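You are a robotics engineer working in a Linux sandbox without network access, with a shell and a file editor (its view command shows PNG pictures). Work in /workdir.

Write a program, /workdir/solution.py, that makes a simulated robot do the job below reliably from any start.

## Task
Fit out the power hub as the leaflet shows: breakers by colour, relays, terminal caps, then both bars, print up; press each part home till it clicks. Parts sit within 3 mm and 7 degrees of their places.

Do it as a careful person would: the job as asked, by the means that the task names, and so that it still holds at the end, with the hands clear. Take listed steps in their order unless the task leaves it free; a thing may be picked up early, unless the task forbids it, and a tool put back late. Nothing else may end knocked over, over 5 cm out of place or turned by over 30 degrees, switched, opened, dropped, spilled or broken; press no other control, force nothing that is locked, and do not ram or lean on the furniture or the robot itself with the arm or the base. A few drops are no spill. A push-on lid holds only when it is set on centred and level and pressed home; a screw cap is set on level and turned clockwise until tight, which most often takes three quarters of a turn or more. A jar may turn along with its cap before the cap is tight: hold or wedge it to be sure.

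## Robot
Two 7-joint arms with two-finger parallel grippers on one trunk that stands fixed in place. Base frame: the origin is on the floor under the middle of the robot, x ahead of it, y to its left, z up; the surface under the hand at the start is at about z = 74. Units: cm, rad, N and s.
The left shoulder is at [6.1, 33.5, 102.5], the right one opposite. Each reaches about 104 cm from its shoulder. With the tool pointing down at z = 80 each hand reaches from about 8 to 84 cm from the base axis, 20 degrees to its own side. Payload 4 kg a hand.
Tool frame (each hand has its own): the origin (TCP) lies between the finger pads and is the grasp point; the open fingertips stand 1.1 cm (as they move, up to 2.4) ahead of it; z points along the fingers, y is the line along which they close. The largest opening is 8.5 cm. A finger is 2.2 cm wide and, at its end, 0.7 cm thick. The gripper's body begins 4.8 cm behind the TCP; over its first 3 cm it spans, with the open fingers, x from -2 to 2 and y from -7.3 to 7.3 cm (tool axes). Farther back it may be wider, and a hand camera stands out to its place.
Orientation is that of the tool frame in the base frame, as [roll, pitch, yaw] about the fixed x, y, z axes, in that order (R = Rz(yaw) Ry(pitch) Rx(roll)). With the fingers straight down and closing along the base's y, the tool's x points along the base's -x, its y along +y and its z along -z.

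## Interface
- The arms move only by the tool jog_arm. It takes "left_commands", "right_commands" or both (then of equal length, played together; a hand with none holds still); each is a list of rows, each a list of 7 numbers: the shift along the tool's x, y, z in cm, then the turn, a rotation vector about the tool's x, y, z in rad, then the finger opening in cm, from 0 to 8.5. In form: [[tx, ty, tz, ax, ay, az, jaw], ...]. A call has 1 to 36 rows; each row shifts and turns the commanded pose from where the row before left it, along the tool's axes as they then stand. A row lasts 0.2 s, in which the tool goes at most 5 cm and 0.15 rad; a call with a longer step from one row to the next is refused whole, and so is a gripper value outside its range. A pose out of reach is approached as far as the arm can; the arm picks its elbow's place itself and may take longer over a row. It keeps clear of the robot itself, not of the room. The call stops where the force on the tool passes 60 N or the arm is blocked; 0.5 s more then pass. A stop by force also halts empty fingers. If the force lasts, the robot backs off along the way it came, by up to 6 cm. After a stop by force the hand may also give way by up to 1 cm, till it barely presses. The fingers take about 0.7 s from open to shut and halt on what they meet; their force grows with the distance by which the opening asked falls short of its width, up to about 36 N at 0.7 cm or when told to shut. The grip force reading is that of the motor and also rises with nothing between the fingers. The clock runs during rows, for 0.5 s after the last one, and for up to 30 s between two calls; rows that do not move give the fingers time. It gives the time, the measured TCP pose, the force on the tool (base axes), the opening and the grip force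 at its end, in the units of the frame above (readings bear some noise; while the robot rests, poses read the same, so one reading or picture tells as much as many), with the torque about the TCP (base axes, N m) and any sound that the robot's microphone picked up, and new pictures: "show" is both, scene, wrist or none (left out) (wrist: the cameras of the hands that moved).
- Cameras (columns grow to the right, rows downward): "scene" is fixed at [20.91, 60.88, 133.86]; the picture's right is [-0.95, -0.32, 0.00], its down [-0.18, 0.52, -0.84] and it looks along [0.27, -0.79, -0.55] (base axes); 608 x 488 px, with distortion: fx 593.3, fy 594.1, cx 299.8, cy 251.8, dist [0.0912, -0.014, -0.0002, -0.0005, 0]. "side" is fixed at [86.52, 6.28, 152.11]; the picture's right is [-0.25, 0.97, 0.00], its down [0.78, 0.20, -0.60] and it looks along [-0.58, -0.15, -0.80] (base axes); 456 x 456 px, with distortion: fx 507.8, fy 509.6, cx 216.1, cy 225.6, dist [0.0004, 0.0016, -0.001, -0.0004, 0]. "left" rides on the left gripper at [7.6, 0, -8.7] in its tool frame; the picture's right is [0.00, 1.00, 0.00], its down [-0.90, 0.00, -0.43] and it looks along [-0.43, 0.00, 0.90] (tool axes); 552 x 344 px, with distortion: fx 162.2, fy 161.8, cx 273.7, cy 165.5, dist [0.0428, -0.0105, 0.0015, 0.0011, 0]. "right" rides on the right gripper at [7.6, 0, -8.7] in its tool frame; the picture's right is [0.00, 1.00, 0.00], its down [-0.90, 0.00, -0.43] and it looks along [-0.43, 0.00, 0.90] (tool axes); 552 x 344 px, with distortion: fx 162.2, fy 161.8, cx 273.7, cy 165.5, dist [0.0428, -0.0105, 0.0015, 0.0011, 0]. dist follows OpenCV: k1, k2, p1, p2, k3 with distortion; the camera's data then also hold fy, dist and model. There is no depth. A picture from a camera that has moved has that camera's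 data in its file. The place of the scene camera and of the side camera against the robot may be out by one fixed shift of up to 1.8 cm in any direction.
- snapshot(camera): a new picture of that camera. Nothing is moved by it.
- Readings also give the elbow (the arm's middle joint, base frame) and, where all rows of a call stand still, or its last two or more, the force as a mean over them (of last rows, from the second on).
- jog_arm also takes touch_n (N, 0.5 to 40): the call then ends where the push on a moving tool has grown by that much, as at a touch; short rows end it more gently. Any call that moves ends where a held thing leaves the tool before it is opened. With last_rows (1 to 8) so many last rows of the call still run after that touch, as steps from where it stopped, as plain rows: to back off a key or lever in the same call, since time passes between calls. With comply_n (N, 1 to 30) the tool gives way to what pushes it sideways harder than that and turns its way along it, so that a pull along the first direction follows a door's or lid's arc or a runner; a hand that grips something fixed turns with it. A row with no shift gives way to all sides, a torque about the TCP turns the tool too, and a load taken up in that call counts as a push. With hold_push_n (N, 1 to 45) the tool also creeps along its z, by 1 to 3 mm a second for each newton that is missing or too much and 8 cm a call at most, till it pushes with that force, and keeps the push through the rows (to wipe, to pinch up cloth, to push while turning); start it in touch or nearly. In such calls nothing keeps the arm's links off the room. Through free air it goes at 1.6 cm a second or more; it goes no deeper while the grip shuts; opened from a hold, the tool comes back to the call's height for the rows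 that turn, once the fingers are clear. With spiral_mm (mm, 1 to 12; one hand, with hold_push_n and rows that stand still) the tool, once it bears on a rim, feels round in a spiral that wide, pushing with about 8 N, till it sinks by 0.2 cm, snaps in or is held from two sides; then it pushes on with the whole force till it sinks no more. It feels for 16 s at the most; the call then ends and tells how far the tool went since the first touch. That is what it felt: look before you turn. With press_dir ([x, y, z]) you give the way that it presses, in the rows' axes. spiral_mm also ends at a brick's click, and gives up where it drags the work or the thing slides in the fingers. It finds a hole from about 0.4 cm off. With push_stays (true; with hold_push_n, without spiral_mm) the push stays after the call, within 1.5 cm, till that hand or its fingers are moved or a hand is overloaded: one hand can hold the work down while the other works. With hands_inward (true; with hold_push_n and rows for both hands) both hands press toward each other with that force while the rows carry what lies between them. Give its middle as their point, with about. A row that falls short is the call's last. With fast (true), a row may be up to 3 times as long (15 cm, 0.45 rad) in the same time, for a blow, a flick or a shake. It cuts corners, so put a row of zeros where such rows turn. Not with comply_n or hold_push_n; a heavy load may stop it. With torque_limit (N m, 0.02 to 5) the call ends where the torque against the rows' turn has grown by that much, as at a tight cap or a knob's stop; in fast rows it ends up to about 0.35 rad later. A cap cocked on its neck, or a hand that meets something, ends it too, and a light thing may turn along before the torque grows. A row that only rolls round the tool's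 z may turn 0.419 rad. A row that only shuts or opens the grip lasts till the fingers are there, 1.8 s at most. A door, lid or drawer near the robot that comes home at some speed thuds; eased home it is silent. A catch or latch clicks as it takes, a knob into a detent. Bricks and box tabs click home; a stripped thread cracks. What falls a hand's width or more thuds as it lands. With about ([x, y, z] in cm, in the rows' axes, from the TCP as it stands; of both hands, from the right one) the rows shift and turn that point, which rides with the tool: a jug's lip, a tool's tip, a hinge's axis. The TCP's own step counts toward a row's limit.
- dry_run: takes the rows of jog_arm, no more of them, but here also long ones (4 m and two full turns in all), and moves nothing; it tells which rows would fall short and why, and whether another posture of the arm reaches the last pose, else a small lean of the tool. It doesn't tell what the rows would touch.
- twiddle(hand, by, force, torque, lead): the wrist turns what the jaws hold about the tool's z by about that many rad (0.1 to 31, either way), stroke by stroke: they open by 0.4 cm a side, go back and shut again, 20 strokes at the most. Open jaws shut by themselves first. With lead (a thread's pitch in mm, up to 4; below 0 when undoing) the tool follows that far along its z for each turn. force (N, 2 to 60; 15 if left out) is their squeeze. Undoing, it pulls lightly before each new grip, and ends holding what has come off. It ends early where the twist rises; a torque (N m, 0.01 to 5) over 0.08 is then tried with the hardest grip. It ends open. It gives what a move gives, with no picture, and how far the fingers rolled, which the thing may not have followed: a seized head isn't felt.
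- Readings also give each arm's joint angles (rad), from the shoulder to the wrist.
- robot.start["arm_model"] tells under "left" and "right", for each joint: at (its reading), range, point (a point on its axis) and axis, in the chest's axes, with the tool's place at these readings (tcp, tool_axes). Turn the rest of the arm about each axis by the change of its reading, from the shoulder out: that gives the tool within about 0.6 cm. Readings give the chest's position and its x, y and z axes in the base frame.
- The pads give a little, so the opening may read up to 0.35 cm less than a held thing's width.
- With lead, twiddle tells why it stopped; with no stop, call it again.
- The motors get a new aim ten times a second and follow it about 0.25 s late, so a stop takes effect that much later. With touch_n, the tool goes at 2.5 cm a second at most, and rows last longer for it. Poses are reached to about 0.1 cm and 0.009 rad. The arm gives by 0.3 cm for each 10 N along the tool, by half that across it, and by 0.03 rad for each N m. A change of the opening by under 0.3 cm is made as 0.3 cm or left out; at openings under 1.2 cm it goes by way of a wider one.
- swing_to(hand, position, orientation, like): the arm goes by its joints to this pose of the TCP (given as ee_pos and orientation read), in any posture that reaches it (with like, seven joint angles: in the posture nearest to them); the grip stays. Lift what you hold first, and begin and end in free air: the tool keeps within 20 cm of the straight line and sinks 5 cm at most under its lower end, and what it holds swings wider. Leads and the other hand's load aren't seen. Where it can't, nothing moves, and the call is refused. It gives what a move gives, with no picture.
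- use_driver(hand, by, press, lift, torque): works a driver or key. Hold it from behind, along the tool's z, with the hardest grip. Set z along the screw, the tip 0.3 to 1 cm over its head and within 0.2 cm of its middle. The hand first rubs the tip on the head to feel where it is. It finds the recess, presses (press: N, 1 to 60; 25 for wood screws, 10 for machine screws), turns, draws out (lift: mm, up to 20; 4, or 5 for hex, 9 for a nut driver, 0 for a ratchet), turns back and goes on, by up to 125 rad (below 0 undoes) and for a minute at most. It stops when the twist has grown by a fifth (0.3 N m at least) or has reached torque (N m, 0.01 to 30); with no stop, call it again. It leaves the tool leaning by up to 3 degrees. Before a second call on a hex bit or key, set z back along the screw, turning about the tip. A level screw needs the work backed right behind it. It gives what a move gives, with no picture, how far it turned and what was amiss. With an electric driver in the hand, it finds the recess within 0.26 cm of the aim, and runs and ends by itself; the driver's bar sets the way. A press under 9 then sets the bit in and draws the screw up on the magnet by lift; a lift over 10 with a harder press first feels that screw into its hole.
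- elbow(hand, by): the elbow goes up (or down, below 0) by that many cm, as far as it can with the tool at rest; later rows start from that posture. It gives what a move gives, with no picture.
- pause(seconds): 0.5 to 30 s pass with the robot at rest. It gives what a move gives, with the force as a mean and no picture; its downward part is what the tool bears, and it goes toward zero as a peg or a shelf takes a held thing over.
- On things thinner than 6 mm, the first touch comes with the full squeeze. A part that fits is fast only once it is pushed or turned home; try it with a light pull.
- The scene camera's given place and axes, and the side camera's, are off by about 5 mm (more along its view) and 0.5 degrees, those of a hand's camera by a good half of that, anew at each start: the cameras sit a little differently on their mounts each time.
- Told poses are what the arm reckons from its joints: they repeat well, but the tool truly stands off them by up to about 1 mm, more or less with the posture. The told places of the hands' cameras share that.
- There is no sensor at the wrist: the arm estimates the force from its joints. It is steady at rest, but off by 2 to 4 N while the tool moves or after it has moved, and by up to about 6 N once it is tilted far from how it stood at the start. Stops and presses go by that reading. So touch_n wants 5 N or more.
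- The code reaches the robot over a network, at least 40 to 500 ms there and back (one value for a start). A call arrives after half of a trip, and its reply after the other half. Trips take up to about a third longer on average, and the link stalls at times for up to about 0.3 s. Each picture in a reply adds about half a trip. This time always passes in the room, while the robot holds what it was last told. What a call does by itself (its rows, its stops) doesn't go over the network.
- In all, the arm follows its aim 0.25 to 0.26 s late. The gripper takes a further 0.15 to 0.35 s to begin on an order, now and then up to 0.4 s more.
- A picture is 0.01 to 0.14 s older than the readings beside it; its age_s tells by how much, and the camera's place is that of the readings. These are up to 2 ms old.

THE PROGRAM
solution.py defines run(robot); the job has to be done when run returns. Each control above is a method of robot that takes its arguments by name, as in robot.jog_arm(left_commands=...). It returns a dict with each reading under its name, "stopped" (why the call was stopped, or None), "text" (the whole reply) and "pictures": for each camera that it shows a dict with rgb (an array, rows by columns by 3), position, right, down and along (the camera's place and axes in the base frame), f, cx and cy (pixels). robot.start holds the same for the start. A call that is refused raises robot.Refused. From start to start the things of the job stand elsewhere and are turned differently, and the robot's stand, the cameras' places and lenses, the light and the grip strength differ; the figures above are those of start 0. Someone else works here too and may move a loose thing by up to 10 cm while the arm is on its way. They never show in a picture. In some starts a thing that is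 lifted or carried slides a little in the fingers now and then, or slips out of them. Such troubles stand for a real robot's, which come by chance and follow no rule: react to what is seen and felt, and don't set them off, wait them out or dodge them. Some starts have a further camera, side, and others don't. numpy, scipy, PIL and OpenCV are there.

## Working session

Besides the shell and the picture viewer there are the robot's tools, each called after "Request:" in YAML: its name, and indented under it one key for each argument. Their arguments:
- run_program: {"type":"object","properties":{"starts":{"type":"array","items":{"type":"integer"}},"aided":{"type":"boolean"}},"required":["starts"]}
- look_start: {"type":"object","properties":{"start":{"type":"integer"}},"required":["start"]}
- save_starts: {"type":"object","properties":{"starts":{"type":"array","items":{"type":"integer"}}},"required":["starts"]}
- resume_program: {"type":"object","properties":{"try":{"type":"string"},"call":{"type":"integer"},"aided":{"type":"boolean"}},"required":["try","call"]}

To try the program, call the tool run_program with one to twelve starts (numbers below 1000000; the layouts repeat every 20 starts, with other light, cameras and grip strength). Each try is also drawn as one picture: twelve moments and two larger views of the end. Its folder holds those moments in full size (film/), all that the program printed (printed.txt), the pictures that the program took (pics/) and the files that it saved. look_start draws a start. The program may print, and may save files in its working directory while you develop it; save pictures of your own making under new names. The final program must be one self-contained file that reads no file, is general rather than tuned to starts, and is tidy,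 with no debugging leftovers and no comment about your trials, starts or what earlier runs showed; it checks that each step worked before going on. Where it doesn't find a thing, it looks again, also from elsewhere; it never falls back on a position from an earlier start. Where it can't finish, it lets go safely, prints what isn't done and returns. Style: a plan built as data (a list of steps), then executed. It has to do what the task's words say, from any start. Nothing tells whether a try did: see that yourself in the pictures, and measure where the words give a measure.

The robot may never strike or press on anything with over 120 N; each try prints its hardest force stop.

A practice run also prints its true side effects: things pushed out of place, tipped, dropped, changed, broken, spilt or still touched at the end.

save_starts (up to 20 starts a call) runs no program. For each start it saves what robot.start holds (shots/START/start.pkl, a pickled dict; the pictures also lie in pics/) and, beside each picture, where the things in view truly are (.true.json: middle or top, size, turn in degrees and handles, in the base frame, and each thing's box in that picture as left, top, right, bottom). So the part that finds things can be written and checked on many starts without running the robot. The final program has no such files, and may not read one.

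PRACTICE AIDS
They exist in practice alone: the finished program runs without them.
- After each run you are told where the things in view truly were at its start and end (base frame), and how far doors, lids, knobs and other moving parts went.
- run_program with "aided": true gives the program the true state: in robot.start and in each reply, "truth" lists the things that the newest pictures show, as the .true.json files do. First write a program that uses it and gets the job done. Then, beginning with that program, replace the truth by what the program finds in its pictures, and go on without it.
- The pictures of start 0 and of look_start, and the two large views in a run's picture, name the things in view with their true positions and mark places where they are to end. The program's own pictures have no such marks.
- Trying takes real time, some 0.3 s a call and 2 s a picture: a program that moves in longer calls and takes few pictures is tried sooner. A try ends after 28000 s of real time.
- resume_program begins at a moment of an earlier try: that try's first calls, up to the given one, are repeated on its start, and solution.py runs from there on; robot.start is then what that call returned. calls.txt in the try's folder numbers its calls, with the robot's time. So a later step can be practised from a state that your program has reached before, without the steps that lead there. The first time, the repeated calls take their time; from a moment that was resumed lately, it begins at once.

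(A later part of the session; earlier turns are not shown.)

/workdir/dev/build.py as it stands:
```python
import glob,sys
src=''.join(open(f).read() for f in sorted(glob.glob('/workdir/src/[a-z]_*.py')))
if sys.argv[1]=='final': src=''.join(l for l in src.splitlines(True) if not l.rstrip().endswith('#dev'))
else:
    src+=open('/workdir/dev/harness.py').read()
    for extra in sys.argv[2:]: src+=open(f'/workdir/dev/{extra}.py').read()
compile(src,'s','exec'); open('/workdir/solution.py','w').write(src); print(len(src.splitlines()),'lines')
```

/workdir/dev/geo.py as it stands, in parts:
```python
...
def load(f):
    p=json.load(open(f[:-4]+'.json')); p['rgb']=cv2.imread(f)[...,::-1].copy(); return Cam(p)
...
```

```bash
cd /workdir; python3 dev/build.py dev; cat dev/harness.py; sed -n 1,400p src/c_parts.py
```

```text
1945 lines


import pickle as _pickle, traceback as _tb
_run = run
class _Spy:
    def __init__(s, robot):
        s._r = robot; s.start = robot.start; s.Refused = robot.Refused; s.log = []; s.n = 0; s.last = robot.start; s.rel = None; s.p = np.zeros(3)
        s.known = [(x['name'], np.array(x['centre'])) for x in robot.start.get('truth', [])]
    def __getattr__(s, name):
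        def call(**k):
            r = getattr(s._r, name)(**k); s.n += 1
            s.log.append((s.n, name, k, {a: b for a, b in r.items() if a != 'pictures'}))
            if 'clock' in r: s.last = r
            odd = [x for x in r['text'].split('\n') if not x.startswith(('left_', 'right_', 'chest', 'clock', 'left joints', 'right joints', 'heard: snap', 'truth'))]
            if r.get('stopped') or (odd and name == 'jog_arm' and not r.get('pictures')): print('    !', s.n, r.get('stopped'), odd[:3])
            if r.get('truth') and name == 'jog_arm':
                hand = 'left' if 'left_commands' in k else 'right'
                from scipy.spatial.transform import Rotation as _R
                tcp = np.array(r[hand + '_ee_pos']); ax = _R.from_euler('xyz', r[hand + '_orientation']).as_matrix()
                p = tcp + 3 * ax[:, 2]
                t = min(r['truth'], key=lambda t: np.linalg.norm(np.array(t['centre']) - p) - 3 * ('bar' in t['name'] and abs(r[hand + '_finger_gap'] - 1.7) < 0.3))
                rel = (np.array(t['centre']) - tcp) @ ax
                if r[hand + '_gripper_force'] > 15 and r[hand + '_finger_gap'] > 0.5:
                    if s.rel is None: s.rel = (rel, t['tilt'])
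                    elif np.abs(rel - s.rel[0]).max() > 0.17 or abs(t['tilt'] - s.rel[1]) > 2:
                        print('    SLID', s.n, t['name'], (rel - s.rel[0]).round(2), 'tilt', t['tilt'], 'yaw', t['yaw']); s.rel = (rel, t['tilt'])
                else: s.rel = None
                now = [(x['name'], np.array(x['centre']), x) for x in r['truth']]
                for nm, c, x in now:
                    if s.known and not any(nm == a and np.linalg.norm(c - b) < 0.5 for a, b in s.known) and not (s.rel is not None and x is t) and np.linalg.norm(c - s.p) > 2.5:
                        print('    MOVED', s.n, nm, x['centre'], x['yaw'], 'tilt', x['tilt'], 'tcp', tcp)
                    s.known.append((nm, c)) if not any(nm == a and np.linalg.norm(c - b) < 0.5 for a, b in s.known) else 0
                s.p = p
            return r
        return call
def run(robot):
    import sys
    spy = _Spy(robot); out = sys.stdout; sys.stdout = open('log.txt', 'w')
    try: _run(spy)
    except Exception: print(_tb.format_exc())
    finally:
        _pickle.dump(spy.log, open('log.pkl', 'wb')); sys.stdout.close(); sys.stdout = out
        print(''.join(l[:170].replace('Could not yet fit the','').rstrip() + '\n' for l in open('log.txt') if l.startswith(('Could', 'The hub', 'Not', 'Trace', 'While')) and 'DROPPED' not in l or 'NO CLICK' in l or 'Error' in l)[-700:], 'calls', spy.n, 'clock', spy.last['clock'])

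# ------------------------------------------------------------------ finding the parts

class Part(namedtuple("Part", "colour centre axes")):
    """A part's body: its middle, and its u, v and z axes as columns."""

    @property
    def kind(self):
        return KIND_OF[self.colour]

    @property
    def yaw(self):
        level = 0 if abs(self.axes[2, 0]) < 0.7 else 1
        return np.arctan2(self.axes[1, level], self.axes[0, level]) - level * np.pi / 2

    @property
    def top(self):
        return self.centre + self.axes[:, 2] * self.kind.size[2] / 2

    @property
    def foot(self):
        """Height of the part's lowest point."""
        return self.bulk()[:, 2].min()

    @property
    def stands(self):
        return self.axes[2, 2] > 0.995

    def place(self, points):
        return self.centre + np.asarray(points) @ self.axes.T

    def moved(self, twist):
        return Part(self.colour, self.centre + twist[:3], Rotation.from_rotvec(twist[3:]).as_matrix() @ self.axes)

    def corners(self):
        half = np.array(self.kind.size) / 2
        if self.kind is CAP:
            around = np.arange(24) * np.pi / 12
            return np.array([(r * np.cos(a), r * np.sin(a), z) for a in around
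                             for r, z in ((half[0], -half[2]), (half[0], half[2] - 0.15), (half[0] - 0.1, half[2]))])
        return half * CUBE

    def blade_tips(self):
        return 0.6 * self.corners() * (1, 1, 0) - (0, 0, self.kind.size[2] / 2 + self.kind.blades)

    def bulk(self):
        """Points all along the part, in the base frame."""
        return self.place(np.concatenate([self.corners() * (1, share, 1) for share in np.linspace(0, 1, 7)]
                                         + [self.blade_tips()]))


Sighting = namedtuple("Sighting", "worth part")
Box = namedtuple("Box", "centre axes half")
CUBE = np.array([(a, b, c) for a in (-1, 1) for b in (-1, 1) for c in (-1, 1)])


def clearance(points, boxes, radii=0.0):
    """How far the points, or balls round them, stay from the boxes; below 0 if one reaches inside."""
    least = np.inf
    for box in boxes:
        beyond = np.abs((points - box.centre) @ box.axes) - box.half
        apart = np.linalg.norm(np.maximum(beyond, 0), axis=1) + np.minimum(beyond.max(1), 0)
        least = min(least, (apart - radii).min())
    return least


def plugged_in(part, boxes):
    """Whether the part stands with its blades in one of the boxes."""
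    return bool(part.kind.blades) and part.axes[2, 2] > 0.95 and clearance(part.place(part.blade_tips()), boxes) < -0.3


def upright(colour, xy, top, yaw):
    return Part(colour, np.r_[xy[:2], top - KIND_OF[colour].size[2] / 2], spin(yaw))


def colour_map(view, colour):
    """For each pixel, from 0 to 1, how much it has this colour."""
    hue, sat, val = np.moveaxis(cv2.cvtColor(cv2.GaussianBlur(view.rgb, (0, 0), 0.5), cv2.COLOR_RGB2HSV), -1, 0)
    hue = (hue + 60) % 360 - 60

    def band(a, b, c, d):
        return ramp(hue, a, b) * ramp(hue, d, c)

    wood = band(26, 31, 43, 47) * ramp(sat, 0.25, 0.33) * ramp(sat, 0.66, 0.58)
    light = val / (np.median(val[wood > 0.5]) if (wood > 0.5).sum() > 200 else 170.0)
    lit, glare = ramp(val, 12, 25), ramp(light, 0.6, 0.9)
    maps = {
        "wood": lambda: band(22, 26, 45, 52) * ramp(sat, 0.25, 0.35) * ramp(sat, 0.8, 0.68) * ramp(light, 0.2, 0.35),
        "orange": lambda: lit * np.maximum(band(8, 12, 24, 28) * ramp(sat, 0.62, 0.76),
                                           band(8, 11, 20, 24) * ramp(sat, 0.35, 0.45) * ramp(light, 0.9, 1.1)),
        "yellow": lambda: lit * np.maximum(band(35, 40, 55, 65) * ramp(sat, 0.58, 0.72),
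                                           band(42, 45, 55, 65) * ramp(sat, 0.35, 0.45) * ramp(light, 1.0, 1.15)),
        "green": lambda: lit * band(65, 95, 160, 175) * ramp(sat + 0.12 * glare, 0.18, 0.32),
        "blue": lambda: lit * band(185, 205, 250, 270) * ramp(sat + 0.1 * glare, 0.16, 0.28),
        "red": lambda: lit * band(-25, -15, 8, 15) * ramp(sat + 0.2 * glare, 0.38, 0.52),
        "black": lambda: ramp(light, 0.75, 0.55) * cv2.dilate(
            ramp(light, 0.62, 0.48) * ramp(sat * light, 0.13, 0.08) * ramp(sat, 0.45, 0.33), np.ones((3, 3))),
        "white": lambda: ramp(light, 0.55, 0.75) * ramp(sat, 0.28, 0.18),
    }
    return maps[colour]().astype(np.float32)


def outline(view, part, spacing=0.15, corners=None):
    """Points of the part's outline in its own frame, with their pixels and outward normals."""
    corners = part.corners() if corners is None else corners
    q = (part.place(corners) - view.origin) @ view.axes.T
    flat = q[:, :2] / np.maximum(q[:, 2:], 1.0)
    hull = corners[cv2.convexHull((flat * 1000).astype(np.float32), returnPoints=False).ravel()]
    points, ahead = [], []
    for a, b in zip(hull, np.roll(hull, -1, 0)):
        length = np.linalg.norm(b - a)
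        count = int(min(max(length / spacing, 1), 40))
        along = a + np.outer((np.arange(count) + 0.5) / count, b - a)
        points.append(along)
        ahead.append(along + 0.01 * (b - a) / length)
    points = np.concatenate(points)
    pixels = view.project(part.place(points))
    tangent = view.project(part.place(np.concatenate(ahead))) - pixels
    return points, pixels, square_to(tangent)


def edges(view, part):
    """As outline, with the rim of the face that is uppermost, which light and shade seldom blur."""
    corners, up = part.corners(), np.round(part.axes[2] / np.abs(part.axes[2]).max() * 0.501)
    face = corners[corners @ up > (corners @ up).max() - 0.01]
    rims = [outline(view, part)] + ([outline(view, part, corners=face)] if len(face) >= 4 else [])
    return [np.concatenate(column) for column in zip(*rims)]


def likeness(view, part, tint, wood=None):
    """How well the part's outline encloses the colour, from 0 to 1; with wood, it must lie on wood."""
    pixels = outline(view, part, 0.5)[1]
    if view.unhidden(pixels).mean() < 0.4 or pixels.min() < -200:
        return 0.0
    low = np.maximum(pixels.min(0).astype(int) - 7, 0)
    high = np.minimum(pixels.max(0).astype(int) + 9, tint.shape[::-1])
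    window = np.s_[low[1]:high[1], low[0]:high[0]]
    fine = np.zeros(((high - low) * 4)[::-1], np.uint8)
    cv2.fillConvexPoly(fine, cv2.convexHull(np.round((pixels - low) * 4 + 1.5).astype(np.int32)), 255)
    inside = cv2.resize(fine, tuple(high - low), interpolation=cv2.INTER_AREA) / 255.0
    seen = view.unhidden(np.dstack(np.meshgrid(np.arange(low[0], high[0]), np.arange(low[1], high[1]))))
    away = cv2.distanceTransform((inside < 0.5).astype(np.uint8), cv2.DIST_L2, 3)
    near, colour = seen & (away < 4), tint[window]
    score = np.minimum(inside, colour)[near].sum() / (np.maximum(inside, colour)[near].sum() + 1e-6)
    ring = seen & (away > 2.5) & (away < 6.5)
    if wood is not None and ring.any():
        score *= ramp(wood[window][ring].mean(), *((0.1, 0.35) if part.kind.blades else (0.3, 0.7)))
    return float(score)


def edge_offsets(view, tint, pixels, normals, reach):
    """How far along each normal the colour's edge lies, and how clear it is."""
    steps = np.arange(-reach - 2, reach + 2.1, 0.5)
    rays = pixels[:, None] + normals[:, None] * steps[None, :, None]
    rgb, colour = view.sample(view.rgb, rays), view.sample(tint, rays)
    change = np.linalg.norm(rgb[:, 4:] - rgb[:, :-4], axis=2)
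    leaves = np.clip(colour[:, :-8] - colour[:, 8:], 0, 1)
    crest = (change[:, 2:-2] >= change[:, 1:-3]) & (change[:, 2:-2] >= change[:, 3:-1])
    merit = crest * np.sqrt(change[:, 2:-2]) * (leaves + 0.1) * np.exp(-0.5 * (steps[4:-4] / reach) ** 2)
    best, each = merit.argmax(1), np.arange(len(pixels))
    a, b, c = (change[each, best + 2 + k] for k in (-1, 0, 1))
    offset = steps[best + 4] + 0.25 * np.clip((a - c) / np.minimum(a - 2 * b + c, -1e-6), -1, 1)
    return offset, ramp(b, 10, 40) * (0.3 + 0.7 * leaves[each, best]) * crest[each, best]


def search_edges(view, part, tint, shifts, turns):
    """The part after that shift and turn which lay its edges best on the picture's."""
    best = (-1.0, part)
    for twist in turns:
        turned = part.moved(twist)
        points, _, normals = edges(view, turned)
        pixels = view.project(turned.place(points) + shifts[:, None])
        inner, outer = pixels - 1.3 * normals, pixels + 1.3 * normals
        change = np.linalg.norm(view.sample(view.rgb, inner) - view.sample(view.rgb, outer), axis=2)
        merit = np.sqrt(np.minimum(change, 90)) * (0.25 + view.sample(tint, pixels - 2.0 * normals))
        facing = np.stack([np.clip(normals @ way, 0, 1) ** 2 for way in ((1, 0), (-1, 0), (0, 1), (0, -1))], 1)
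        score = np.log(merit @ facing / (facing.sum(0) + 1e-6) + 0.5).sum(1)
        if score.max() > best[0]:
            best = (score.max(), turned._replace(centre=turned.centre + shifts[score.argmax()]))
    return best[1]


def fit_outline(views, tints, part, freedoms, reaches=(4.0, 2.5, 1.5), between_fingers=False):
    """The part moved onto its outline in the pictures, and the share of the outline that agrees.

    freedoms: the twists (shift, turn) by which it may be off, each as long as it is likely to be.
    """
    freedoms = np.array(freedoms, float)
    x, agreeing = np.zeros(len(freedoms)), 0.0
    for reach in reaches:
        rims, weights, in_sight = [], [], 0
        for view, tint in zip(views, tints):
            points, pixels, normals = edges(view, part.moved(x @ freedoms))
            offset, weight = edge_offsets(view, tint, pixels, normals, reach)
            seen = np.ones(len(pixels), bool) if between_fingers else view.unhidden(pixels)
            rims.append((view, points, pixels + normals * offset[:, None], normals))
            weights.append(weight * seen)
            in_sight += seen.sum()
        weight = np.concatenate(weights)

        def across(y):
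            moved = part.moved(y @ freedoms)
            return np.concatenate([((view.project(moved.place(points)) - target) * normals).sum(1)
                                   for view, points, target, normals in rims])

        for _ in range(4):
            error = across(x)
            slope = np.array([(across(x + 0.01 * e) - error) / 0.01 for e in np.eye(len(x))]).T
            trust = weight / (1 + (error / (0.35 * reach)) ** 2) / 0.6 ** 2
            x = x - np.linalg.solve(slope.T @ (slope * trust[:, None]) + np.eye(len(x)), slope.T @ (trust * error) + x)
        agreeing = ((np.abs(error) < 0.9) & (weight > 0.15)).sum() / max(in_sight, 1)
    return part.moved(x @ freedoms), float(agreeing)


def shift(direction, by):
    return np.r_[np.asarray(direction) * by, 0, 0, 0]


def turn(axis, by):
    return np.r_[0, 0, 0, np.asarray(axis) * by]


LEVEL_FREEDOMS = (shift((1, 0, 0), 1.0), shift((0, 1, 0), 1.0), turn(UP, 0.3))


def colour_spots(views, tints, kind, points):
    """Those of a level grid of points at which the colour gathers, as (strength, point), the best first."""
    cell, pixels = np.linalg.norm(points[1, 0] - points[0, 0]), [view.project(points) for view in views]
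    seen = np.array([view.unhidden(at) for view, at in zip(views, pixels)])
    colour = np.array([view.sample(tint, at) for view, tint, at in zip(views, tints, pixels)])
    flat = (((colour * seen).sum(0) / np.maximum(seen.sum(0), len(views) / 2)) ** len(views)).astype(np.float32)
    if kind is BAR:
        responses = []
        for yaw in np.arange(0, np.pi, np.pi / 36):
            a, b = np.moveaxis(np.abs(Hub(0, 0, yaw).local(np.dstack(grid((-9.6,) * 2, (9.6,) * 2, cell)))), -1, 0)
            inner, outer = (a < 0.7) & (b < 7.8), (a < 1.9) & (b < 9.2) & ((a > 1.3) | (b > 8.3))
            responses.append(cv2.filter2D(flat, -1, (inner / inner.sum() - outer / outer.sum()).astype(np.float32)))
        response = np.max(responses, 0) / 0.45
    else:
        response = (cv2.GaussianBlur(flat, (0, 0), 0.6 / cell) - cv2.GaussianBlur(flat, (0, 0), 1.8 / cell)) / 0.17
    tops = (response >= cv2.dilate(response, np.ones((11, 11), np.uint8))) & (response > 0.4)
    return sorted(zip(response[tops], points[tops]), key=lambda spot: -spot[0])[:14]


def bench(hub, height):
    return hub.point(*grid((-36, -46), (18, 46), 0.2), height)


def best_guess(view, tint, poses):
    return max(poses, key=lambda part: likeness(view, part, tint))


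def find_parts(view, colour, hub):
    """The loose parts of a colour that the view shows, as (likeness, part)."""
    kind, tint, wood = KIND_OF[colour], colour_map(view, colour), colour_map(view, "wood")
    turns = {BREAKER: np.arange(12) / 12, RELAY: np.arange(4) / 8, CAP: [0.0], BAR: np.arange(36) / 36}[kind]
    found = []
    for strength, spot in colour_spots([view], [tint], kind, bench(hub, kind.rest - kind.size[2] / 2)):
        if strength < 1:
            break
        part = best_guess(view, tint, [upright(colour, spot, kind.rest, np.pi * t) for t in turns])
        part, _ = fit_outline([view], [tint], part, LEVEL_FREEDOMS)
        found.append((likeness(view, part, tint, wood), relay_by_its_print(view, part) if kind is RELAY else part))
    return found


def relay_by_its_print(view, part):
    """The relay turned so that the two lines printed on it run along its v axis."""
    across, along = grid((-0.1, -0.9), (0.1, 0.9), 0.05)
    strip = np.dstack([across, along, np.full(along.shape, RELAY.size[2] / 2)])
    return min((part, part.moved(turn(UP, np.pi / 2))),
               key=lambda relay: view.sample(view.rgb, view.project(relay.place(strip))).mean())


def look_closely(view, part):
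    """A part that was seen from afar, as a near view shows it: (likeness, part)."""
    tint = colour_map(view, part.colour)
    most, step = {BREAKER: (0.6, 0.06), RELAY: (0.8, 0.08), CAP: (0.0, 1.0), BAR: (0.12, 0.015)}[part.kind]
    shifts = np.dstack(grid((-1.2, -1.2), (1.2, 1.2), 0.1)).reshape(-1, 2) @ np.eye(2, 3)
    part = search_edges(view, part, tint, shifts, [turn(UP, by) for by in np.arange(-most, most + 0.001, step)])
    part, _ = fit_outline([view], [tint], part, LEVEL_FREEDOMS, (1.5, 1.5))
    if part.kind is RELAY:
        part = relay_by_its_print(view, part)
    return likeness(view, part, tint), part


def look_at_gripped(view, part, tool):
    """A part on which the fingers have just shut: halfway between where it was thought and is seen to be."""
    x, y, z = tool.T
    tint, tilt = colour_map(view, part.colour), 0.01 if part.stands else 0.05
    freedoms = (shift(x, 0.12), shift(y, 0.03), shift(z, 0.015), turn(y, tilt), turn(UP, 0.005))
    seen, agreeing = fit_outline([view], [tint], part, freedoms, (3.0, 2.0, 1.5), between_fingers=True)
    look_at_gripped.log = f"{agreeing:.2f} {((seen.centre - part.centre) @ tool).round(2)} turn {(Rotation.from_matrix(seen.axes @ part.axes.T).as_rotvec() @ tool).round(3)}"  #dev
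    return seen._replace(centre=(seen.centre + part.centre) / 2) if agreeing > 0.4 else part


def look_at_carried(view, part, tool):
    """A held part as the view shows it; it may have slid down between the fingers."""
    x, y, _ = tool.T
    tint = colour_map(view, part.colour)
    freedoms = (shift(UP, 0.15), shift(x, 0.03), shift(y, 0.03), turn(y, 0.015), turn(UP, 0.005))
    fits = [fit_outline([view], [tint], part.moved(shift(UP, -slid)), freedoms, (2.5, 2.0, 1.5), between_fingers=True)
            for slid in (0.0, 0.3, 0.6)]
    seen, agreeing = max(fits, key=lambda fit: fit[1] - 0.1 * abs(fit[0].centre[2] - part.centre[2]))
    slid = part.centre[2] - seen.centre[2]
    look_at_carried.log = f"{agreeing:.2f} shift {((seen.centre - part.centre) @ tool).round(2)} turn {(Rotation.from_matrix(seen.axes @ part.axes.T).as_rotvec() @ tool).round(3)}"  #dev
    return seen.moved(shift(UP, slid * ramp(slid, 0.3, 0.1))) if agreeing > 0.35 else part


def rack_of(parts):
    """The rack in which most of these parts stand in a row, with a margin round it; or None."""
    places = np.array([part.centre[:2] for part in parts])
    row = []
    for a, b in combinations(places, 2):
        across = np.abs((places - a) @ square_to(b - a))
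        row = max(row, places[across < 0.45], key=len)
    if len(row) < 3:
        return None
    along = np.linalg.svd(row - row.mean(0))[2][0]
    reach = (row - row.mean(0)) @ along
    middle = row.mean(0) + along * (reach.max() + reach.min()) / 2
    return Box(np.r_[middle, (TABLE + RACK) / 2], spin(np.arctan2(-along[0], along[1])),
               np.array([2.75, np.ptp(reach) / 2 + 3.3, (RACK - TABLE) / 2]))


def squared_in_rack(part, racks):
    """A part that stands in one of the racks, with the rack's yaw, which is known more exactly."""
    for rack in reversed(racks):
        off = wrap(np.arctan2(rack.axes[1, 0], rack.axes[0, 0]) - part.yaw, np.pi)
        if abs(off) < 0.1 and plugged_in(part, [rack]):
            return part.moved(turn(UP, off))
    return part


def rack_came_along(before, after, part, lift):
    """Whether the rack round a part has risen with the hand between the two views."""
    u, v = grid((-3.0, -5.5), (3.0, 5.5), 0.1)
    points = part.place(np.dstack([u, v, np.full(u.shape, RACK - part.centre[2])]))
    for view, by in ((before, 0.0), (after, lift)):
        view.cover(part.bulk() + by)
    pixels = [view.project(at) for view, at in ((before, points), (after, points), (after, points + lift))]
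    seen = before.unhidden(pixels[0]) & after.unhidden(pixels[1]) & after.unhidden(pixels[2])
    was, stayed, rose = (view.sample(cv2.GaussianBlur(view.rgb, (0, 0), 1.0), at)[seen] + 10
                         for view, at in zip((before, after, after), pixels))
    rack_came_along.log = int(seen.sum()), np.log(rose / was).std().round(3), np.log(stayed / was).std().round(3)  #dev
    return seen.sum() > 300 and np.log(rose / was).std() < 0.8 * np.log(stayed / was).std()


def top_seen(view, part):
    """How much of the part's top has its colour in the view; 1 if it can't be seen."""
    half = np.array(part.kind.size) / 2
    u, v = grid(-0.6 * half[:2], 0.6 * half[:2], 0.1)
    pixels = view.project(part.place(np.dstack([u, v, np.full(u.shape, half[2])])))
    seen = view.unhidden(pixels)
    return float(view.sample(colour_map(view, part.colour), pixels)[seen].mean()) if seen.mean() > 0.5 else 1.0


def leaflet_foot(views, hub):
    """Where the wood ends behind the hub: the u and the yaw of the leaflet's lower edge."""
    u, v = grid((7.6, -16), (24, 16), 0.25)
    wood = np.zeros(u.shape)
    for view in views:
        cover_obstacles(view, hub_boxes(hub), hub.point(8, 0, TABLE))
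        pixels = view.project(hub.point(u, v, TABLE))
        wood += (view.sample(colour_map(view, "wood"), pixels) - 0.3) * view.unhidden(pixels)
    edges = product(np.arange(9, 21, 0.2), np.arange(-0.5, 0.51, 0.015))
    return max(edges, key=lambda edge: wood[u < edge[0] - np.tan(edge[1]) * v].sum())
```

Request:
run_program:
  starts: [35,55,75]

```text
start 35: the program ran to its end; ended at 635 s after 313 calls; force stops 0; side effects: none; picture: runs/026_start35/film.png
truly, at the start (base frame, cm): relay middle [55.3, 26.9, 76.5], turned 6.0 degrees; relay middle [54.7, -16.9, 76.5], turned 0.0 degrees; orange breaker middle [45.7, 25.9, 76.4], turned 6.0 degrees; green breaker middle [37.1, -16.7, 76.4], turned 0.0 degrees; orange breaker middle [33.8, 24.7, 76.4], turned 6.0 degrees; yellow breaker middle [45.1, -16.8, 76.4], turned 0.0 degrees; green breaker middle [33.1, -16.7, 76.4], turned 0.0 degrees; yellow breaker middle [37.8, 25.1, 76.4], turned 6.0 degrees; orange breaker middle [49.1, -16.8, 76.4], turned 0.0 degrees; green breaker middle [41.8, 25.5, 76.4], turned 6.0 degrees; orange breaker middle [49.7, 26.4, 76.4], turned 6.0 degrees; yellow breaker middle [41.1, -16.8, 76.4], turned 0.0 degrees; black terminal cap middle [36.5, -10.0, 75.0], turned -179.0 degrees; retaining bar middle [35.7, 3.3, 74.5], turned -68.0 degrees; red terminal cap middle [38.1, 13.8, 75.0], turned 83.0 degrees; retaining bar middle [43.3, 9.6, 74.8], turned -80.0 degrees
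truly, at the end (base frame, cm): relay middle [55.5, 10.2, 77.9], turned 90.0 degrees; relay middle [49.5, 10.2, 77.9], turned -90.0 degrees; orange breaker middle [49.5, 0.2, 77.7], turned -90.0 degrees; green breaker middle [55.5, 0.2, 77.7], turned 90.0 degrees; orange breaker middle [55.5, 2.6, 77.7], turned -89.0 degrees; yellow breaker middle [55.5, -4.6, 77.7], turned 90.0 degrees; green breaker middle [49.5, -4.6, 77.7], turned 90.0 degrees; yellow breaker middle [55.5, 5.0, 77.7], turned -90.0 degrees; orange breaker middle [55.5, -2.2, 77.7], turned 90.0 degrees; green breaker middle [49.5, 2.6, 77.7], turned -90.0 degrees; orange breaker middle [49.5, 5.0, 77.7], turned -90.0 degrees; yellow breaker middle [49.5, -2.2, 77.7], turned 91.0 degrees; black terminal cap middle [49.5, 14.3, 78.2], turned 178.0 degrees; retaining bar middle [49.5, 0.2, 80.0], turned -90.0 degrees; red terminal cap middle [55.5, 14.3, 78.2], turned 82.0 degrees; retaining bar middle [55.5, 0.2, 80.0], turned -90.0 degrees
 white bar at -3.8 cm in the far row: the part is held askew
The hub is fitted out.
 calls 313 clock 634.6

start 55: the program ran to its end; ended at 610 s after 291 calls; force stops 0; side effects: none; picture: runs/026_start55/film.png
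truly, at the start (base frame, cm): relay middle [55.3, 26.9, 76.5], turned 6.0 degrees; relay middle [54.7, -16.9, 76.5], turned 0.0 degrees; orange breaker middle [45.7, 25.9, 76.4], turned 6.0 degrees; green breaker middle [37.1, -16.7, 76.4], turned 0.0 degrees; orange breaker middle [33.8, 24.7, 76.4], turned 6.0 degrees; yellow breaker middle [45.1, -16.8, 76.4], turned 0.0 degrees; green breaker middle [33.1, -16.7, 76.4], turned 0.0 degrees; yellow breaker middle [37.8, 25.1, 76.4], turned 6.0 degrees; orange breaker middle [49.1, -16.8, 76.4], turned 0.0 degrees; green breaker middle [41.8, 25.5, 76.4], turned 6.0 degrees; orange breaker middle [49.7, 26.3, 76.4], turned 6.0 degrees; yellow breaker middle [41.1, -16.8, 76.4], turned 0.0 degrees; black terminal cap middle [36.5, -10.0, 75.0], turned -179.0 degrees; retaining bar middle [35.7, 3.3, 74.5], turned -68.0 degrees; red terminal cap middle [38.1, 13.7, 75.0], turned 83.0 degrees; retaining bar middle [43.3, 9.6, 74.8], turned -80.0 degrees
truly, at the end (base frame, cm): relay middle [55.5, 10.2, 77.9], turned 90.0 degrees; relay middle [49.5, 10.2, 77.9], turned -90.0 degrees; orange breaker middle [49.5, 5.0, 77.7], turned -90.0 degrees; green breaker middle [49.5, -4.6, 77.7], turned 90.0 degrees; orange breaker middle [55.5, 2.6, 77.7], turned -90.0 degrees; yellow breaker middle [49.5, -2.2, 77.7], turned 90.0 degrees; green breaker middle [55.5, 0.2, 77.7], turned 90.0 degrees; yellow breaker middle [55.5, 5.0, 77.7], turned -90.0 degrees; orange breaker middle [55.5, -2.2, 77.7], turned 90.0 degrees; green breaker middle [49.5, 2.6, 77.7], turned -90.0 degrees; orange breaker middle [49.5, 0.2, 77.7], turned -90.0 degrees; yellow breaker middle [55.5, -4.6, 77.7], turned 90.0 degrees; black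 terminal cap middle [49.5, 14.3, 78.2], turned 178.0 degrees; retaining bar middle [55.5, 0.2, 80.0], turned -90.0 degrees; red terminal cap middle [55.5, 14.3, 78.2], turned 82.0 degrees; retaining bar middle [49.5, 0.2, 80.0], turned -90.0 degrees
 white bar at -3.8 cm in the near row: the part is held askew
The hub is fitted out.
 calls 291 clock 609.5

start 75: the program ran to its end; ended at 682 s after 300 calls; force stops 0; side effects: none; picture: runs/026_start75/film.png
truly, at the start (base frame, cm): relay middle [55.3, 26.9, 76.5], turned 6.0 degrees; relay middle [54.7, -16.9, 76.5], turned 0.0 degrees; orange breaker middle [45.7, 25.9, 76.4], turned 6.0 degrees; green breaker middle [37.1, -16.7, 76.4], turned 0.0 degrees; orange breaker middle [33.8, 24.7, 76.4], turned 6.0 degrees; yellow breaker middle [45.1, -16.8, 76.4], turned 0.0 degrees; green breaker middle [33.1, -16.7, 76.4], turned 0.0 degrees; yellow breaker middle [37.8, 25.1, 76.4], turned 6.0 degrees; orange breaker middle [49.1, -16.8, 76.4], turned 0.0 degrees; green breaker middle [41.8, 25.5, 76.4], turned 6.0 degrees; orange breaker middle [49.7, 26.4, 76.4], turned 6.0 degrees; yellow breaker middle [41.1, -16.8, 76.4], turned 0.0 degrees; black terminal cap middle [36.5, -10.0, 75.0], turned -179.0 degrees; retaining bar middle [35.7, 3.3, 74.5], turned -68.0 degrees; red terminal cap middle [38.1, 13.8, 75.0], turned 83.0 degrees; retaining bar middle [43.3, 9.6, 74.8], turned -80.0 degrees
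truly, at the end (base frame, cm): relay middle [55.5, 10.2, 77.9], turned 90.0 degrees; relay middle [49.5, 10.3, 77.9], turned -90.0 degrees; orange breaker middle [49.5, 0.2, 77.7], turned -90.0 degrees; green breaker middle [55.5, 0.2, 77.7], turned 90.0 degrees; orange breaker middle [49.5, 5.0, 77.7], turned -90.0 degrees; yellow breaker middle [49.5, -2.2, 77.7], turned 90.0 degrees; green breaker middle [49.5, -4.6, 77.7], turned 90.0 degrees; yellow breaker middle [55.5, 5.0, 77.7], turned -90.0 degrees; orange breaker middle [55.5, -2.2, 77.7], turned 91.0 degrees; green breaker middle [49.5, 2.6, 77.7], turned -90.0 degrees; orange breaker middle [55.5, 2.6, 77.7], turned -90.0 degrees; yellow breaker middle [55.5, -4.6, 77.7], turned 90.0 degrees; black terminal cap middle [49.5, 14.3, 78.2], turned -179.0 degrees; retaining bar middle [55.5, 0.2, 80.0], turned -90.0 degrees; red terminal cap middle [55.5, 14.3, 78.2], turned 83.0 degrees; retaining bar middle [49.5, 0.2, 80.0], turned -90.0 degrees
 white bar at -3.8 cm in the near row: the part is held askew
 white bar at -3.8 cm in the near row: the white part isn't where it was
The hub is fitted out.
 calls 300 clock 682.4
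```

```bash
cd /workdir; for s in 35 75; do echo "--- $s"; awk '/^== Seat\(colour=.white/{p=1} p' runs/026_start$s/log.txt | cut -c1-200; done; cat src/c_stray.py
```

```text
--- 35
== Seat(colour='white', u=3.0, v=-3.8)
  look left 0.92 moved [-0.3   0.05  0.  ] -0.6 at [43.2   9.45 74.5 ] yaw 10.5 rack 0.0
  look left 0.93 moved [-0.01 -0.01  0.  ] 0.0 at [43.19  9.44 74.5 ] yaw 10.5 rack 0.0
  grip gap 1.85 off [ 0.04 -0.07  0.04] F [ 2.56 -1.43  0.48] lean 0.00>0.00 yaw 1.75>1.57 cost 6.3
  gripped 0.70 [0.03 0.15 0.02] turn [ 0.    -0.02  -0.004]
Could not yet fit the white bar at -3.8 cm in the far row: the part is held askew
  spots [40. 10. 76.] [(2.1, array([40., 10.])), (2.1, array([40. , 10.2])), (0.3, array([48., -2.]))]
  inspect left 4 at [40.  10.  76.3] score 0.84 [40.33  9.99 74.5 ] tilt 0 foot 74.00 []
== Seat(colour='white', u=3.0, v=-3.8)
  draw [ 2.3 -3.9  0. ] 0.0 Pose(at=array([40.3342767 ,  9.9857712 , 77.25001115]), yaw=np.float64(0.0), lean=0.0)
  inspect left 4 at [41.9  7.3 74.5] score 0.83 [42.58  6.34 74.5 ] tilt 0 foot 74.00 []
  look left 0.96 moved [-0.03  0.09  0.  ] 0.1 at [42.55  6.43 74.5 ] yaw -0.4 rack 0.0
  grip gap 1.6 off [-0.01 -0.04 -0.01] F [1.96 0.62 2.32] lean 0.00>-0.00 yaw 1.56>1.57 cost 5.6
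  gripped 0.87 [ 0.03 -0.03 -0.01] turn [ 0.     0.003 -0.005]
  held 0.87 shift [ 0.04 -0.02 -0.03] turn [0.    0.007 0.   ] marks 4/4 [-0.06  0.02] 0.001
  lead (0, 0) aim 0.70 depth 0.72 off [ 0.05 -0.01] F [ 2.6  -0.77  1.79]
  press 0.12/10(2,1) 0.11/15(0,2) 0.10/23(-1,3) 0.00/29(-3,4) ['snap'] lean -0.00 aim [-0.3  0.1 -1.9]
== Seat(colour='white', u=-3.0, v=-3.8)
  look left 0.96 moved [-0.07  0.01  0.  ] -0.2 at [35.74  3.17 74.5 ] yaw 22.5 rack 0.0
  grip gap 1.6 off [-0.02  0.01  0.03] F [2.75 0.24 1.22] lean 0.00>0.00 yaw 1.96>1.57 cost 5.7
  gripped 0.89 [-0.06  0.01 -0.  ] turn [ 0.     0.008 -0.002]
  held 0.86 shift [-0.02 -0.04 -0.05] turn [-0.     0.004 -0.001] marks 3/3 [-0.05  0.07] -0.001
  lead (0, 0) aim 0.70 depth 0.66 off [-0.01  0.01] F [ 1.87 -0.86  0.43]
  press 0.10/6(-1,1) 0.00/15(-1,2) ['snap'] lean -0.00 aim [-0.1  0.  -0.8]
  check Seat(colour='white', u=3.0, v=-3.8) 1.0
  check Seat(colour='white', u=-3.0, v=-3.8) 1.0
The hub is fitted out.
--- 75
== Seat(colour='white', u=3.0, v=-3.8)
  look left 0.96 moved [0.11 0.07 0.  ] -0.0 at [35.73  3.36 74.5 ] yaw 22.0 rack 0.0
  grip gap 1.59 off [-0.03  0.    0.06] F [ 0.69 -0.77  0.69] lean 0.00>0.00 yaw 1.96>1.57 cost 5.7
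  gripped 0.97 [-0.03 -0.06 -0.  ] turn [-0.     0.003  0.004]
  held 0.91 shift [ 0.06  0.02 -0.06] turn [ 0.    -0.002  0.003] marks 5/6 [-0.02  0.08] 0.003
  lead (0, 0) aim 0.70 depth 0.69 off [ 0.05 -0.08] F [ 1.24 -1.65  0.87]
  press 0.10/8(0,-0) 0.08/16(-2,1) 0.00/23(-3,2) ['snap'] lean -0.01 aim [-0.1  0.1 -1.4]
== Seat(colour='white', u=-3.0, v=-3.8)
  look left 0.92 moved [-0.19  0.15  0.  ] -0.8 at [43.19  9.62 74.5 ] yaw 9.6 rack 0.0
  look left 0.92 moved [ 0.04 -0.    0.  ] -0.0 at [43.23  9.62 74.5 ] yaw 9.5 rack 0.0
  grip gap 1.85 off [ 0.03 -0.    0.05] F [ 1.41 -1.67  0.71] lean 0.00>0.00 yaw 1.74>1.57 cost 6.0
  gripped 0.82 [-0.04  0.15  0.02] turn [ 0.    -0.017  0.002]
Could not yet fit the white bar at -3.8 cm in the near row: the part is held askew
  spots [41. 10. 76.] [(2.1, array([40.2, 10. ])), (2.1, array([40.2, 10.2])), (0.2, array([47.8, -0.8])), (0.2, array([48. ,  8.4]))]
  inspect left 4 at [40.2 10.  76.3] score 0.83 [40.42  9.99 74.5 ] tilt 0 foot 74.00 []
== Seat(colour='white', u=-3.0, v=-3.8)
  look left 0.00 moved [-1.17 -0.7   0.  ] -0.3 at [39.26  9.29 74.5 ] yaw -0.4 rack 0.0
Could not yet fit the white bar at -3.8 cm in the near row: the white part isn't where it was
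loose whi:0.89:32.6,10.4,6 whi:0.41:69.2,-11.0,11
racks [(array([44.6, 25.9, 75. ]), np.float64(95.9), np.float64(14.2)), (array([ 44.1, -16.8,  75. ]), np.float64(89.9), np.float64(14.1))]
loose whi:0.89:32.6,10.4,6 whi:0.41:69.2,-11.0,11 whi:0.33:67.1,20.9,5
racks [(array([44.6, 25.9, 75. ]), np.float64(95.9), np.float64(14.2)), (array([ 44.1, -16.8,  75. ]), np.float64(89.9), np.float64(14.1))]
== Seat(colour='white', u=-3.0, v=-3.8)
  draw [-0.  -4.5  0. ] 0.0 Pose(at=array([32.57703899, 10.42110835, 77.2499995 ]), yaw=np.float64(0.0), lean=0.0)
  inspect left 4 at [32.6  7.3 74.5] score 0.77 [32.56  6.04 74.5 ] tilt 0 foot 74.00 []
  look left 0.96 moved [0.08 0.03 0.  ] 0.1 at [32.65  6.06 74.5 ] yaw 5.4 rack 0.0
  grip gap 1.59 off [ 0.01 -0.04  0.01] F [ 1.5  -2.17  0.24] lean 0.00>-0.00 yaw 1.66>1.57 cost 5.6
  gripped 0.94 [-0.01  0.    0.  ] turn [-0.     0.002  0.008]
  held 0.90 shift [ 0.05 -0.03 -0.07] turn [-0.     0.001  0.001] marks 3/3 [0.07 0.02] 0.000
  lead (0, 0) aim 0.70 depth 0.68 off [-0.02 -0.04] F [ 0.69 -1.34  1.78]
  press 0.12/7(-1,-1) 0.10/15(-3,0) 0.01/22(-4,1) ['snap'] lean -0.00 aim [-0.1  0.1 -1.4]
  check Seat(colour='white', u=3.0, v=-3.8) 1.0
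  check Seat(colour='white', u=-3.0, v=-3.8) 1.0
The hub is fitted out.


# ------------------------------------------------------------------ a part that has fallen or been moved

ALL_FREEDOMS = tuple(shift(axis, 0.7) for axis in np.eye(3)) + tuple(turn(axis, 0.25) for axis in np.eye(3))
ON_EACH_FACE = [np.roll(np.eye(3), k, 1) for k in range(3)]
BLADES = {BREAKER: ([(u, 0.0) for u in (-0.8, 0.8)], 0.36),                         # places (u, v), half width
          RELAY: ([(u, v) for u in (-0.65, 0.65) for v in (-0.8, 0.8)], 0.28)}


def cover_obstacles(view, boxes, point):
    """Leave out of the view those things that may stand between its camera and the point."""
    for box in boxes:
        corners = box.centre + (box.half * CUBE) @ box.axes.T
        nearest = box.centre + box.axes @ np.clip((point - box.centre) @ box.axes, -box.half, box.half)
        tall = corners[:, 2].max() > max(point[2] + 0.3, BAR.rest + 0.2)
        if tall and (nearest - point)[:2] @ (view.origin - point)[:2] > 0:
            view.cover(np.maximum(corners, (-np.inf, -np.inf, point[2])))


def lying_poses(colour, centre, tilts=()):
    """The part on each of its faces and at each yaw: flat, and propped up by the tilts."""
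    faces, yaws = {BREAKER: (3, np.arange(15) / 15), RELAY: (1, np.arange(8) / 16),
                   CAP: (2, np.arange(12) / 12), BAR: (2, np.arange(45) / 45)}[KIND_OF[colour]]
    props = [np.eye(3)] + [Rotation.from_euler(axis, tilt).as_matrix() for axis in "xy" for tilt in tilts]
    return [Part(colour, centre, spin(np.pi * yaw) @ prop @ face)
            for face in ON_EACH_FACE[:faces] for yaw in yaws for prop in props]


def climb(part, score):
    """The part shifted and turned, step by step, as long as its score rises."""
    best, turn_by = score(part), 0.04 if part.kind is BAR else 0.15
    for size in (1.0, 0.5):
        for _ in range(5):
            before = best
            steps = [shift(axis, 0.4) for axis in np.eye(3)] + [turn(axis, turn_by) for axis in part.axes.T]
            for step in steps:
                for way in (size, -size):
                    moved = part.moved(way * step)
                    rating = score(moved)
                    if rating > best:
                        best, part = rating, moved
                        break
            if best == before:
                break
    return part


def laid_flat(part):
    """The part with a face exactly level, if one nearly is; else None."""
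    nearest = np.abs(part.axes[2]).argmax()
    axis = part.axes[:, nearest] * np.sign(part.axes[2, nearest])
    if part.kind is CAP and nearest != 2:
        axis = UP - part.axes[:, 2] * part.axes[2, 2]
    return part.moved(turn(np.cross(axis, UP), 1.0)) if axis[2] > np.cos(0.12) else None


def blades_seen(views, part):
    """How clearly the views show blades where the part would have them; None if they would be hidden."""
    places, half_width = BLADES[part.kind]
    roots = np.array([(u, v, -part.kind.size[2] / 2 - out) for u, v in places for out in (0.3, 0.5, 0.7, 0.9)])
    ridges = []
    for view in views:
        middle, further, side = (view.project(part.place(roots + by))
                                 for by in ((0, 0, 0), (0, 0, -0.1), (half_width, 0, 0)))
        normal = square_to(further - middle)
        beside = normal * (np.abs(((side - middle) * normal).sum(1, keepdims=True)) + 2.0)
        on, left, right = view.sample(view.rgb, np.array([middle, middle + beside, middle - beside]))
        ridge = np.sqrt(np.clip(((on - left) * (on - right)).sum(1), 0, None)) / (on.mean(1) + left.mean(1) + 20)
        body = cv2.convexHull(view.project(part.place(part.corners())).astype(np.float32))
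        clear = [cv2.pointPolygonTest(body, tuple(pixel), True) < -1.5 for pixel in middle]
        facing = part.axes[:, 2] @ (view.origin - part.place(roots[0])) < 0
        ridges += list(np.minimum(ridge, 0.5)[view.unhidden(middle) & (facing | np.array(clear))])
    return np.mean(ridges) if len(ridges) > len(roots) else None


def face_samples(views, part, points, way):
    """For each view that sees the part's top (way 1) or bottom (-1): how squarely, and the grey at the points."""
    spots = part.place(np.c_[points, np.full(len(points), way * part.kind.size[2] / 2)])
    for view in views:
        gaze = view.origin - spots.mean(0)
        square, pixels = way * part.axes[:, 2] @ gaze / np.linalg.norm(gaze), view.project(spots)
        if square > 0.25 and view.unhidden(pixels).mean() > 0.7:
            yield square, view.sample(view.rgb, pixels[None])[0].mean(1)


def bore_seen(views, part, way):
    """How much darker the middle of one end of a cap is than its rim."""
    circles = np.concatenate([np.c_[np.cos(AROUND), np.sin(AROUND)] * radius for radius in (0.4, 0.95)])
    seen = [(square, 1 - np.median(grey[:12]) / (np.median(grey[12:]) + 2))
            for square, grey in face_samples(views, part, circles, way)]
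    return np.average([dark for _, dark in seen], weights=[square for square, _ in seen]) if seen else 0.2


def print_seen(views, part, way):
    """How mottled the top or bottom of a relay or bar is, and how far all views agree on the pattern."""
    strip = grid((-0.9, -0.9), (0.9, 0.9), 0.1) if part.kind is RELAY else grid((-0.3, -4.5), (0.3, 4.5), 0.1)
    seen = list(face_samples(views, part, np.dstack(strip).reshape(-1, 2), way))
    if not seen:
        return 0.07, 0.0
    weights, greys = [square for square, _ in seen], np.array([grey / (grey.mean() + 10) for _, grey in seen])
    mottled = np.average(greys.std(1), weights=weights)
    return mottled, np.average(greys, 0, weights).std() / (mottled + 0.02) * (len(seen) >= 3)


def right_way_round(views, part, boxes):
    """Of the poses that fill the same space, the one that fits the part's blades, bore or print."""
    def evidence(turned):
        kind = turned.kind
        if kind is CAP:
            return bore_seen(views, turned, -1)
        if kind is BAR:
            return print_seen(views, turned, 1)[0]
        if turned.foot < TABLE - 0.5:
            return -1.0
        plugged = plugged_in(turned, boxes)
        borne = plugged or min(abs(turned.foot - level) for level in (TABLE, RACK, DECK)) < 0.35
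        blades = None if plugged else blades_seen(views, turned)
        (top, flat), (bottom, _) = (print_seen(views, turned, way) if kind is RELAY else (0, 0) for way in (1, -1))
        printed = min(top, 0.25) + min(bottom, 0.25) + 0.3 * ramp(flat, 0.62, 0.8) * ramp(top, 0.12, 0.2)
        return (0.09 if blades is None else blades) + printed + 0.1 * borne

    alike = Rotation.create_group("O").as_matrix() if part.kind is RELAY else (np.eye(3), np.diag((1, -1, -1)))
    ranked = sorted(((evidence(part._replace(axes=part.axes @ way)), k) for k, way in enumerate(alike)), reverse=True)  #dev
    right_way_round.log = [round(float(e), 2) for e, _ in ranked[::4 if part.kind is RELAY else 1][:3]]  #dev
    return max((part._replace(axes=part.axes @ way) for way in alike), key=evidence)


def locate(views, colour, near, boxes):
    """The part that lies in any pose near a place, from several views: (likeness, part)."""
    kind, tints = KIND_OF[colour], [colour_map(view, colour) for view in views]
    reach = 14.0 if kind is BAR else 7.0
    u, v = grid((-reach,) * 2, (reach,) * 2, 0.2)
    spots = []
    for height in np.arange(TABLE + 0.5, DECK + 4.0, 0.5):
        level = colour_spots(views, tints, kind, Hub(*near[:2], 0.0).point(u, v, height))
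        spots += [spot for spot in level if np.linalg.norm((spot[1] - near)[:2]) < 4.5][:1]
    if not spots:
        return 0.0, None
    centres = [centre for _, centre in sorted(spots, key=lambda spot: -spot[0])[:6]]
    for view in views:
        cover_obstacles(view, boxes, centres[0])

    def score(part):
        sunk = TABLE - part.place(part.corners())[:, 2].min()
        return np.mean([likeness(view, part, tint) for view, tint in zip(views, tints)]) - 0.2 * ramp(sunk, 0.2, 1.0)

    guesses = sorted((max(lying_poses(colour, centre), key=score) for centre in centres), key=score, reverse=True)[:3]
    guesses = [climb(guess, score) for guess in guesses]
    tilts = (0.3, -0.3) if kind is BAR else (0.4, 0.8, -0.4)
    propped = sorted(lying_poses(colour, max(guesses, key=score).centre, tilts), key=score, reverse=True)[:4]
    guesses += [climb(guess, score) for guess in propped]
    fits = [fit_outline(views, tints, guess, ALL_FREEDOMS, (3.0, 2.0, 1.5)) for guess in guesses]
    part, agreeing = max(fits, key=lambda fit: score(fit[0]) + fit[1])
    flat = laid_flat(part)
    if flat:
        part, agreeing = fit_outline(views, tints, flat, LEVEL_FREEDOMS + (shift(UP, 0.3),), (1.5,))
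    part = right_way_round(views, part, boxes)
    for level in (TABLE, RACK, DECK):
        if flat and abs(part.foot - level) < 0.3:
            part = part.moved(shift(UP, level - part.foot))
    if kind is RELAY and part.axes[2, 2] > 0.9:
        part = relay_by_its_print(views[0], part)
    locate.log = f"{score(part):.2f} {agreeing:.2f}"  #dev
    return (score(part) + agreeing) / 2, part
```

```bash
cd /workdir; tail -25 runs/020_start179/log.txt | cut -c1-220; tail -8 runs/020_start179/calls.txt | cut -c1-200; python3 - <<'E'
import pickle
L=pickle.load(open('runs/020_start179/log.pkl','rb'))
for n,name,k,r in L[-14:]:
    print(n,name,r.get('left_ee_pos'),r.get('right_ee_pos'),r.get('left_finger_gap'),r.get('right_finger_gap'))
E
grep "^cal\|^racks" runs/020_start179/log.txt | head -4
```

```text
  spots [ 42. -41.  76.] []
  spots [ 53. -30.  76.] []
  spots [ 44. -14.  76.] [(0.8, array([45.,  6.]))]
  inspect left 4 at [45.   6.  76.3] score 0.82 [45.02  6.64 74.8 ] tilt 90 foot 74.00 []
== Seat(colour='white', u=-3.0, v=-3.8)
Could not yet fit the white bar at -3.8 cm in the near row: the white part can't be gripped
  spots [42. 41. 76.] []
  spots [53. 38. 76.] []
  spots [44. 22. 76.] [(1.1, array([44.6,  7. ])), (-0.6, array([32.1, 43. ]))]
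  inspect left 4 at [44.6  7.  76.3] score 0.84 [45.01  6.64 74.8 ] tilt 90 foot 74.00 []
== Seat(colour='white', u=-3.0, v=-3.8)
Could not yet fit the white bar at -3.8 cm in the near row: the white part can't be gripped
  spots [42. 41. 76.] []
  spots [53. 38. 76.] []
  spots [44. 22. 76.] [(1.1, array([44.6,  7. ])), (-0.6, array([32.1, 43. ]))]
  inspect left 4 at [44.6  7.  76.3] score 0.85 [45.01  6.66 74.8 ] tilt 90 foot 74.00 []
== Seat(colour='white', u=-3.0, v=-3.8)
Could not yet fit the white bar at -3.8 cm in the near row: the white part can't be gripped
  spots [42. 41. 76.] []
  spots [53. 38. 76.] []
  spots [44. 22. 76.] [(1.1, array([44.6,  7. ])), (-0.6, array([32.1, 43. ]))]
  inspect left 4 at [44.6  7.  76.3] score 0.84 [45.    6.64 74.8 ] tilt 90 foot 74.00 []
== Seat(colour='white', u=-3.0, v=-3.8)
Could not yet fit the white bar at -3.8 cm in the near row: the white part can't be gripped
Not done: fit the white bar at -3.8 cm in the near row; check the bars; take the hands away
690 1039.4 s jog_arm
691 1041.7 s jog_arm
692 1044.2 s jog_arm
693 1046.7 s jog_arm
694 1049.1 s jog_arm
695 1058.8 s jog_arm
696 1060.0 s jog_arm
697 1061.0 s jog_arm
684 jog_arm [55.33, 6.97, 84.72] [41.98, -41.05, 104.93] 0.0 3.48
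685 jog_arm [50.13, 19.74, 84.66] [41.98, -41.06, 104.92] 0.0 3.48
686 jog_arm [41.94, 41.01, 104.95] [41.99, -41.05, 104.92] 0.0 3.48
687 jog_arm [41.97, 41.0, 104.92] [41.99, -41.05, 104.93] 0.0 3.48
688 jog_arm [38.35, 39.97, 93.79] [41.99, -41.05, 104.93] 0.0 3.48
689 jog_arm [55.96, 39.1, 93.83] [41.99, -41.07, 104.93] 0.0 3.48
690 jog_arm [47.09, 22.18, 93.95] [41.98, -41.06, 104.92] 0.0 3.48
691 jog_arm [45.74, 6.98, 84.75] [41.99, -41.05, 104.93] 0.0 3.48
692 jog_arm [50.19, -5.83, 84.7] [42.0, -41.05, 104.93] 0.0 3.48
693 jog_arm [55.25, 6.97, 84.71] [41.98, -41.06, 104.92] 0.0 3.48
694 jog_arm [50.18, 19.75, 84.72] [41.98, -41.06, 104.92] 0.0 3.48
695 jog_arm [41.99, 41.03, 104.98] [41.99, -41.05, 104.92] 0.0 3.48
696 jog_arm [42.03, 40.99, 104.98] [41.99, -41.06, 104.93] 0.0 3.48
697 jog_arm [42.03, 40.99, 104.99] [41.99, -41.06, 104.92] 0.0 3.48
cal left [0.167 0.162 0.147 0.004 0.005 0.004] [ 6.2414e+01  4.0740e+00 -3.0000e-03] [0.98 1.01 1.  ]
racks [(array([55.5, 27.5, 75. ]), np.float64(65.3), np.float64(14.1))]
cal right [-0.021  0.039  0.316  0.001  0.004  0.003] [ 6.2628e+01  4.1330e+00 -2.0000e-03] [0.97 1.01 1.02]
racks [(array([55.5, 27.5, 75. ]), np.float64(65.3), np.float64(14.1)), (array([ 53.3, -16.3,  75. ]), np.float64(94.1), np.float64(14.1))]
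```

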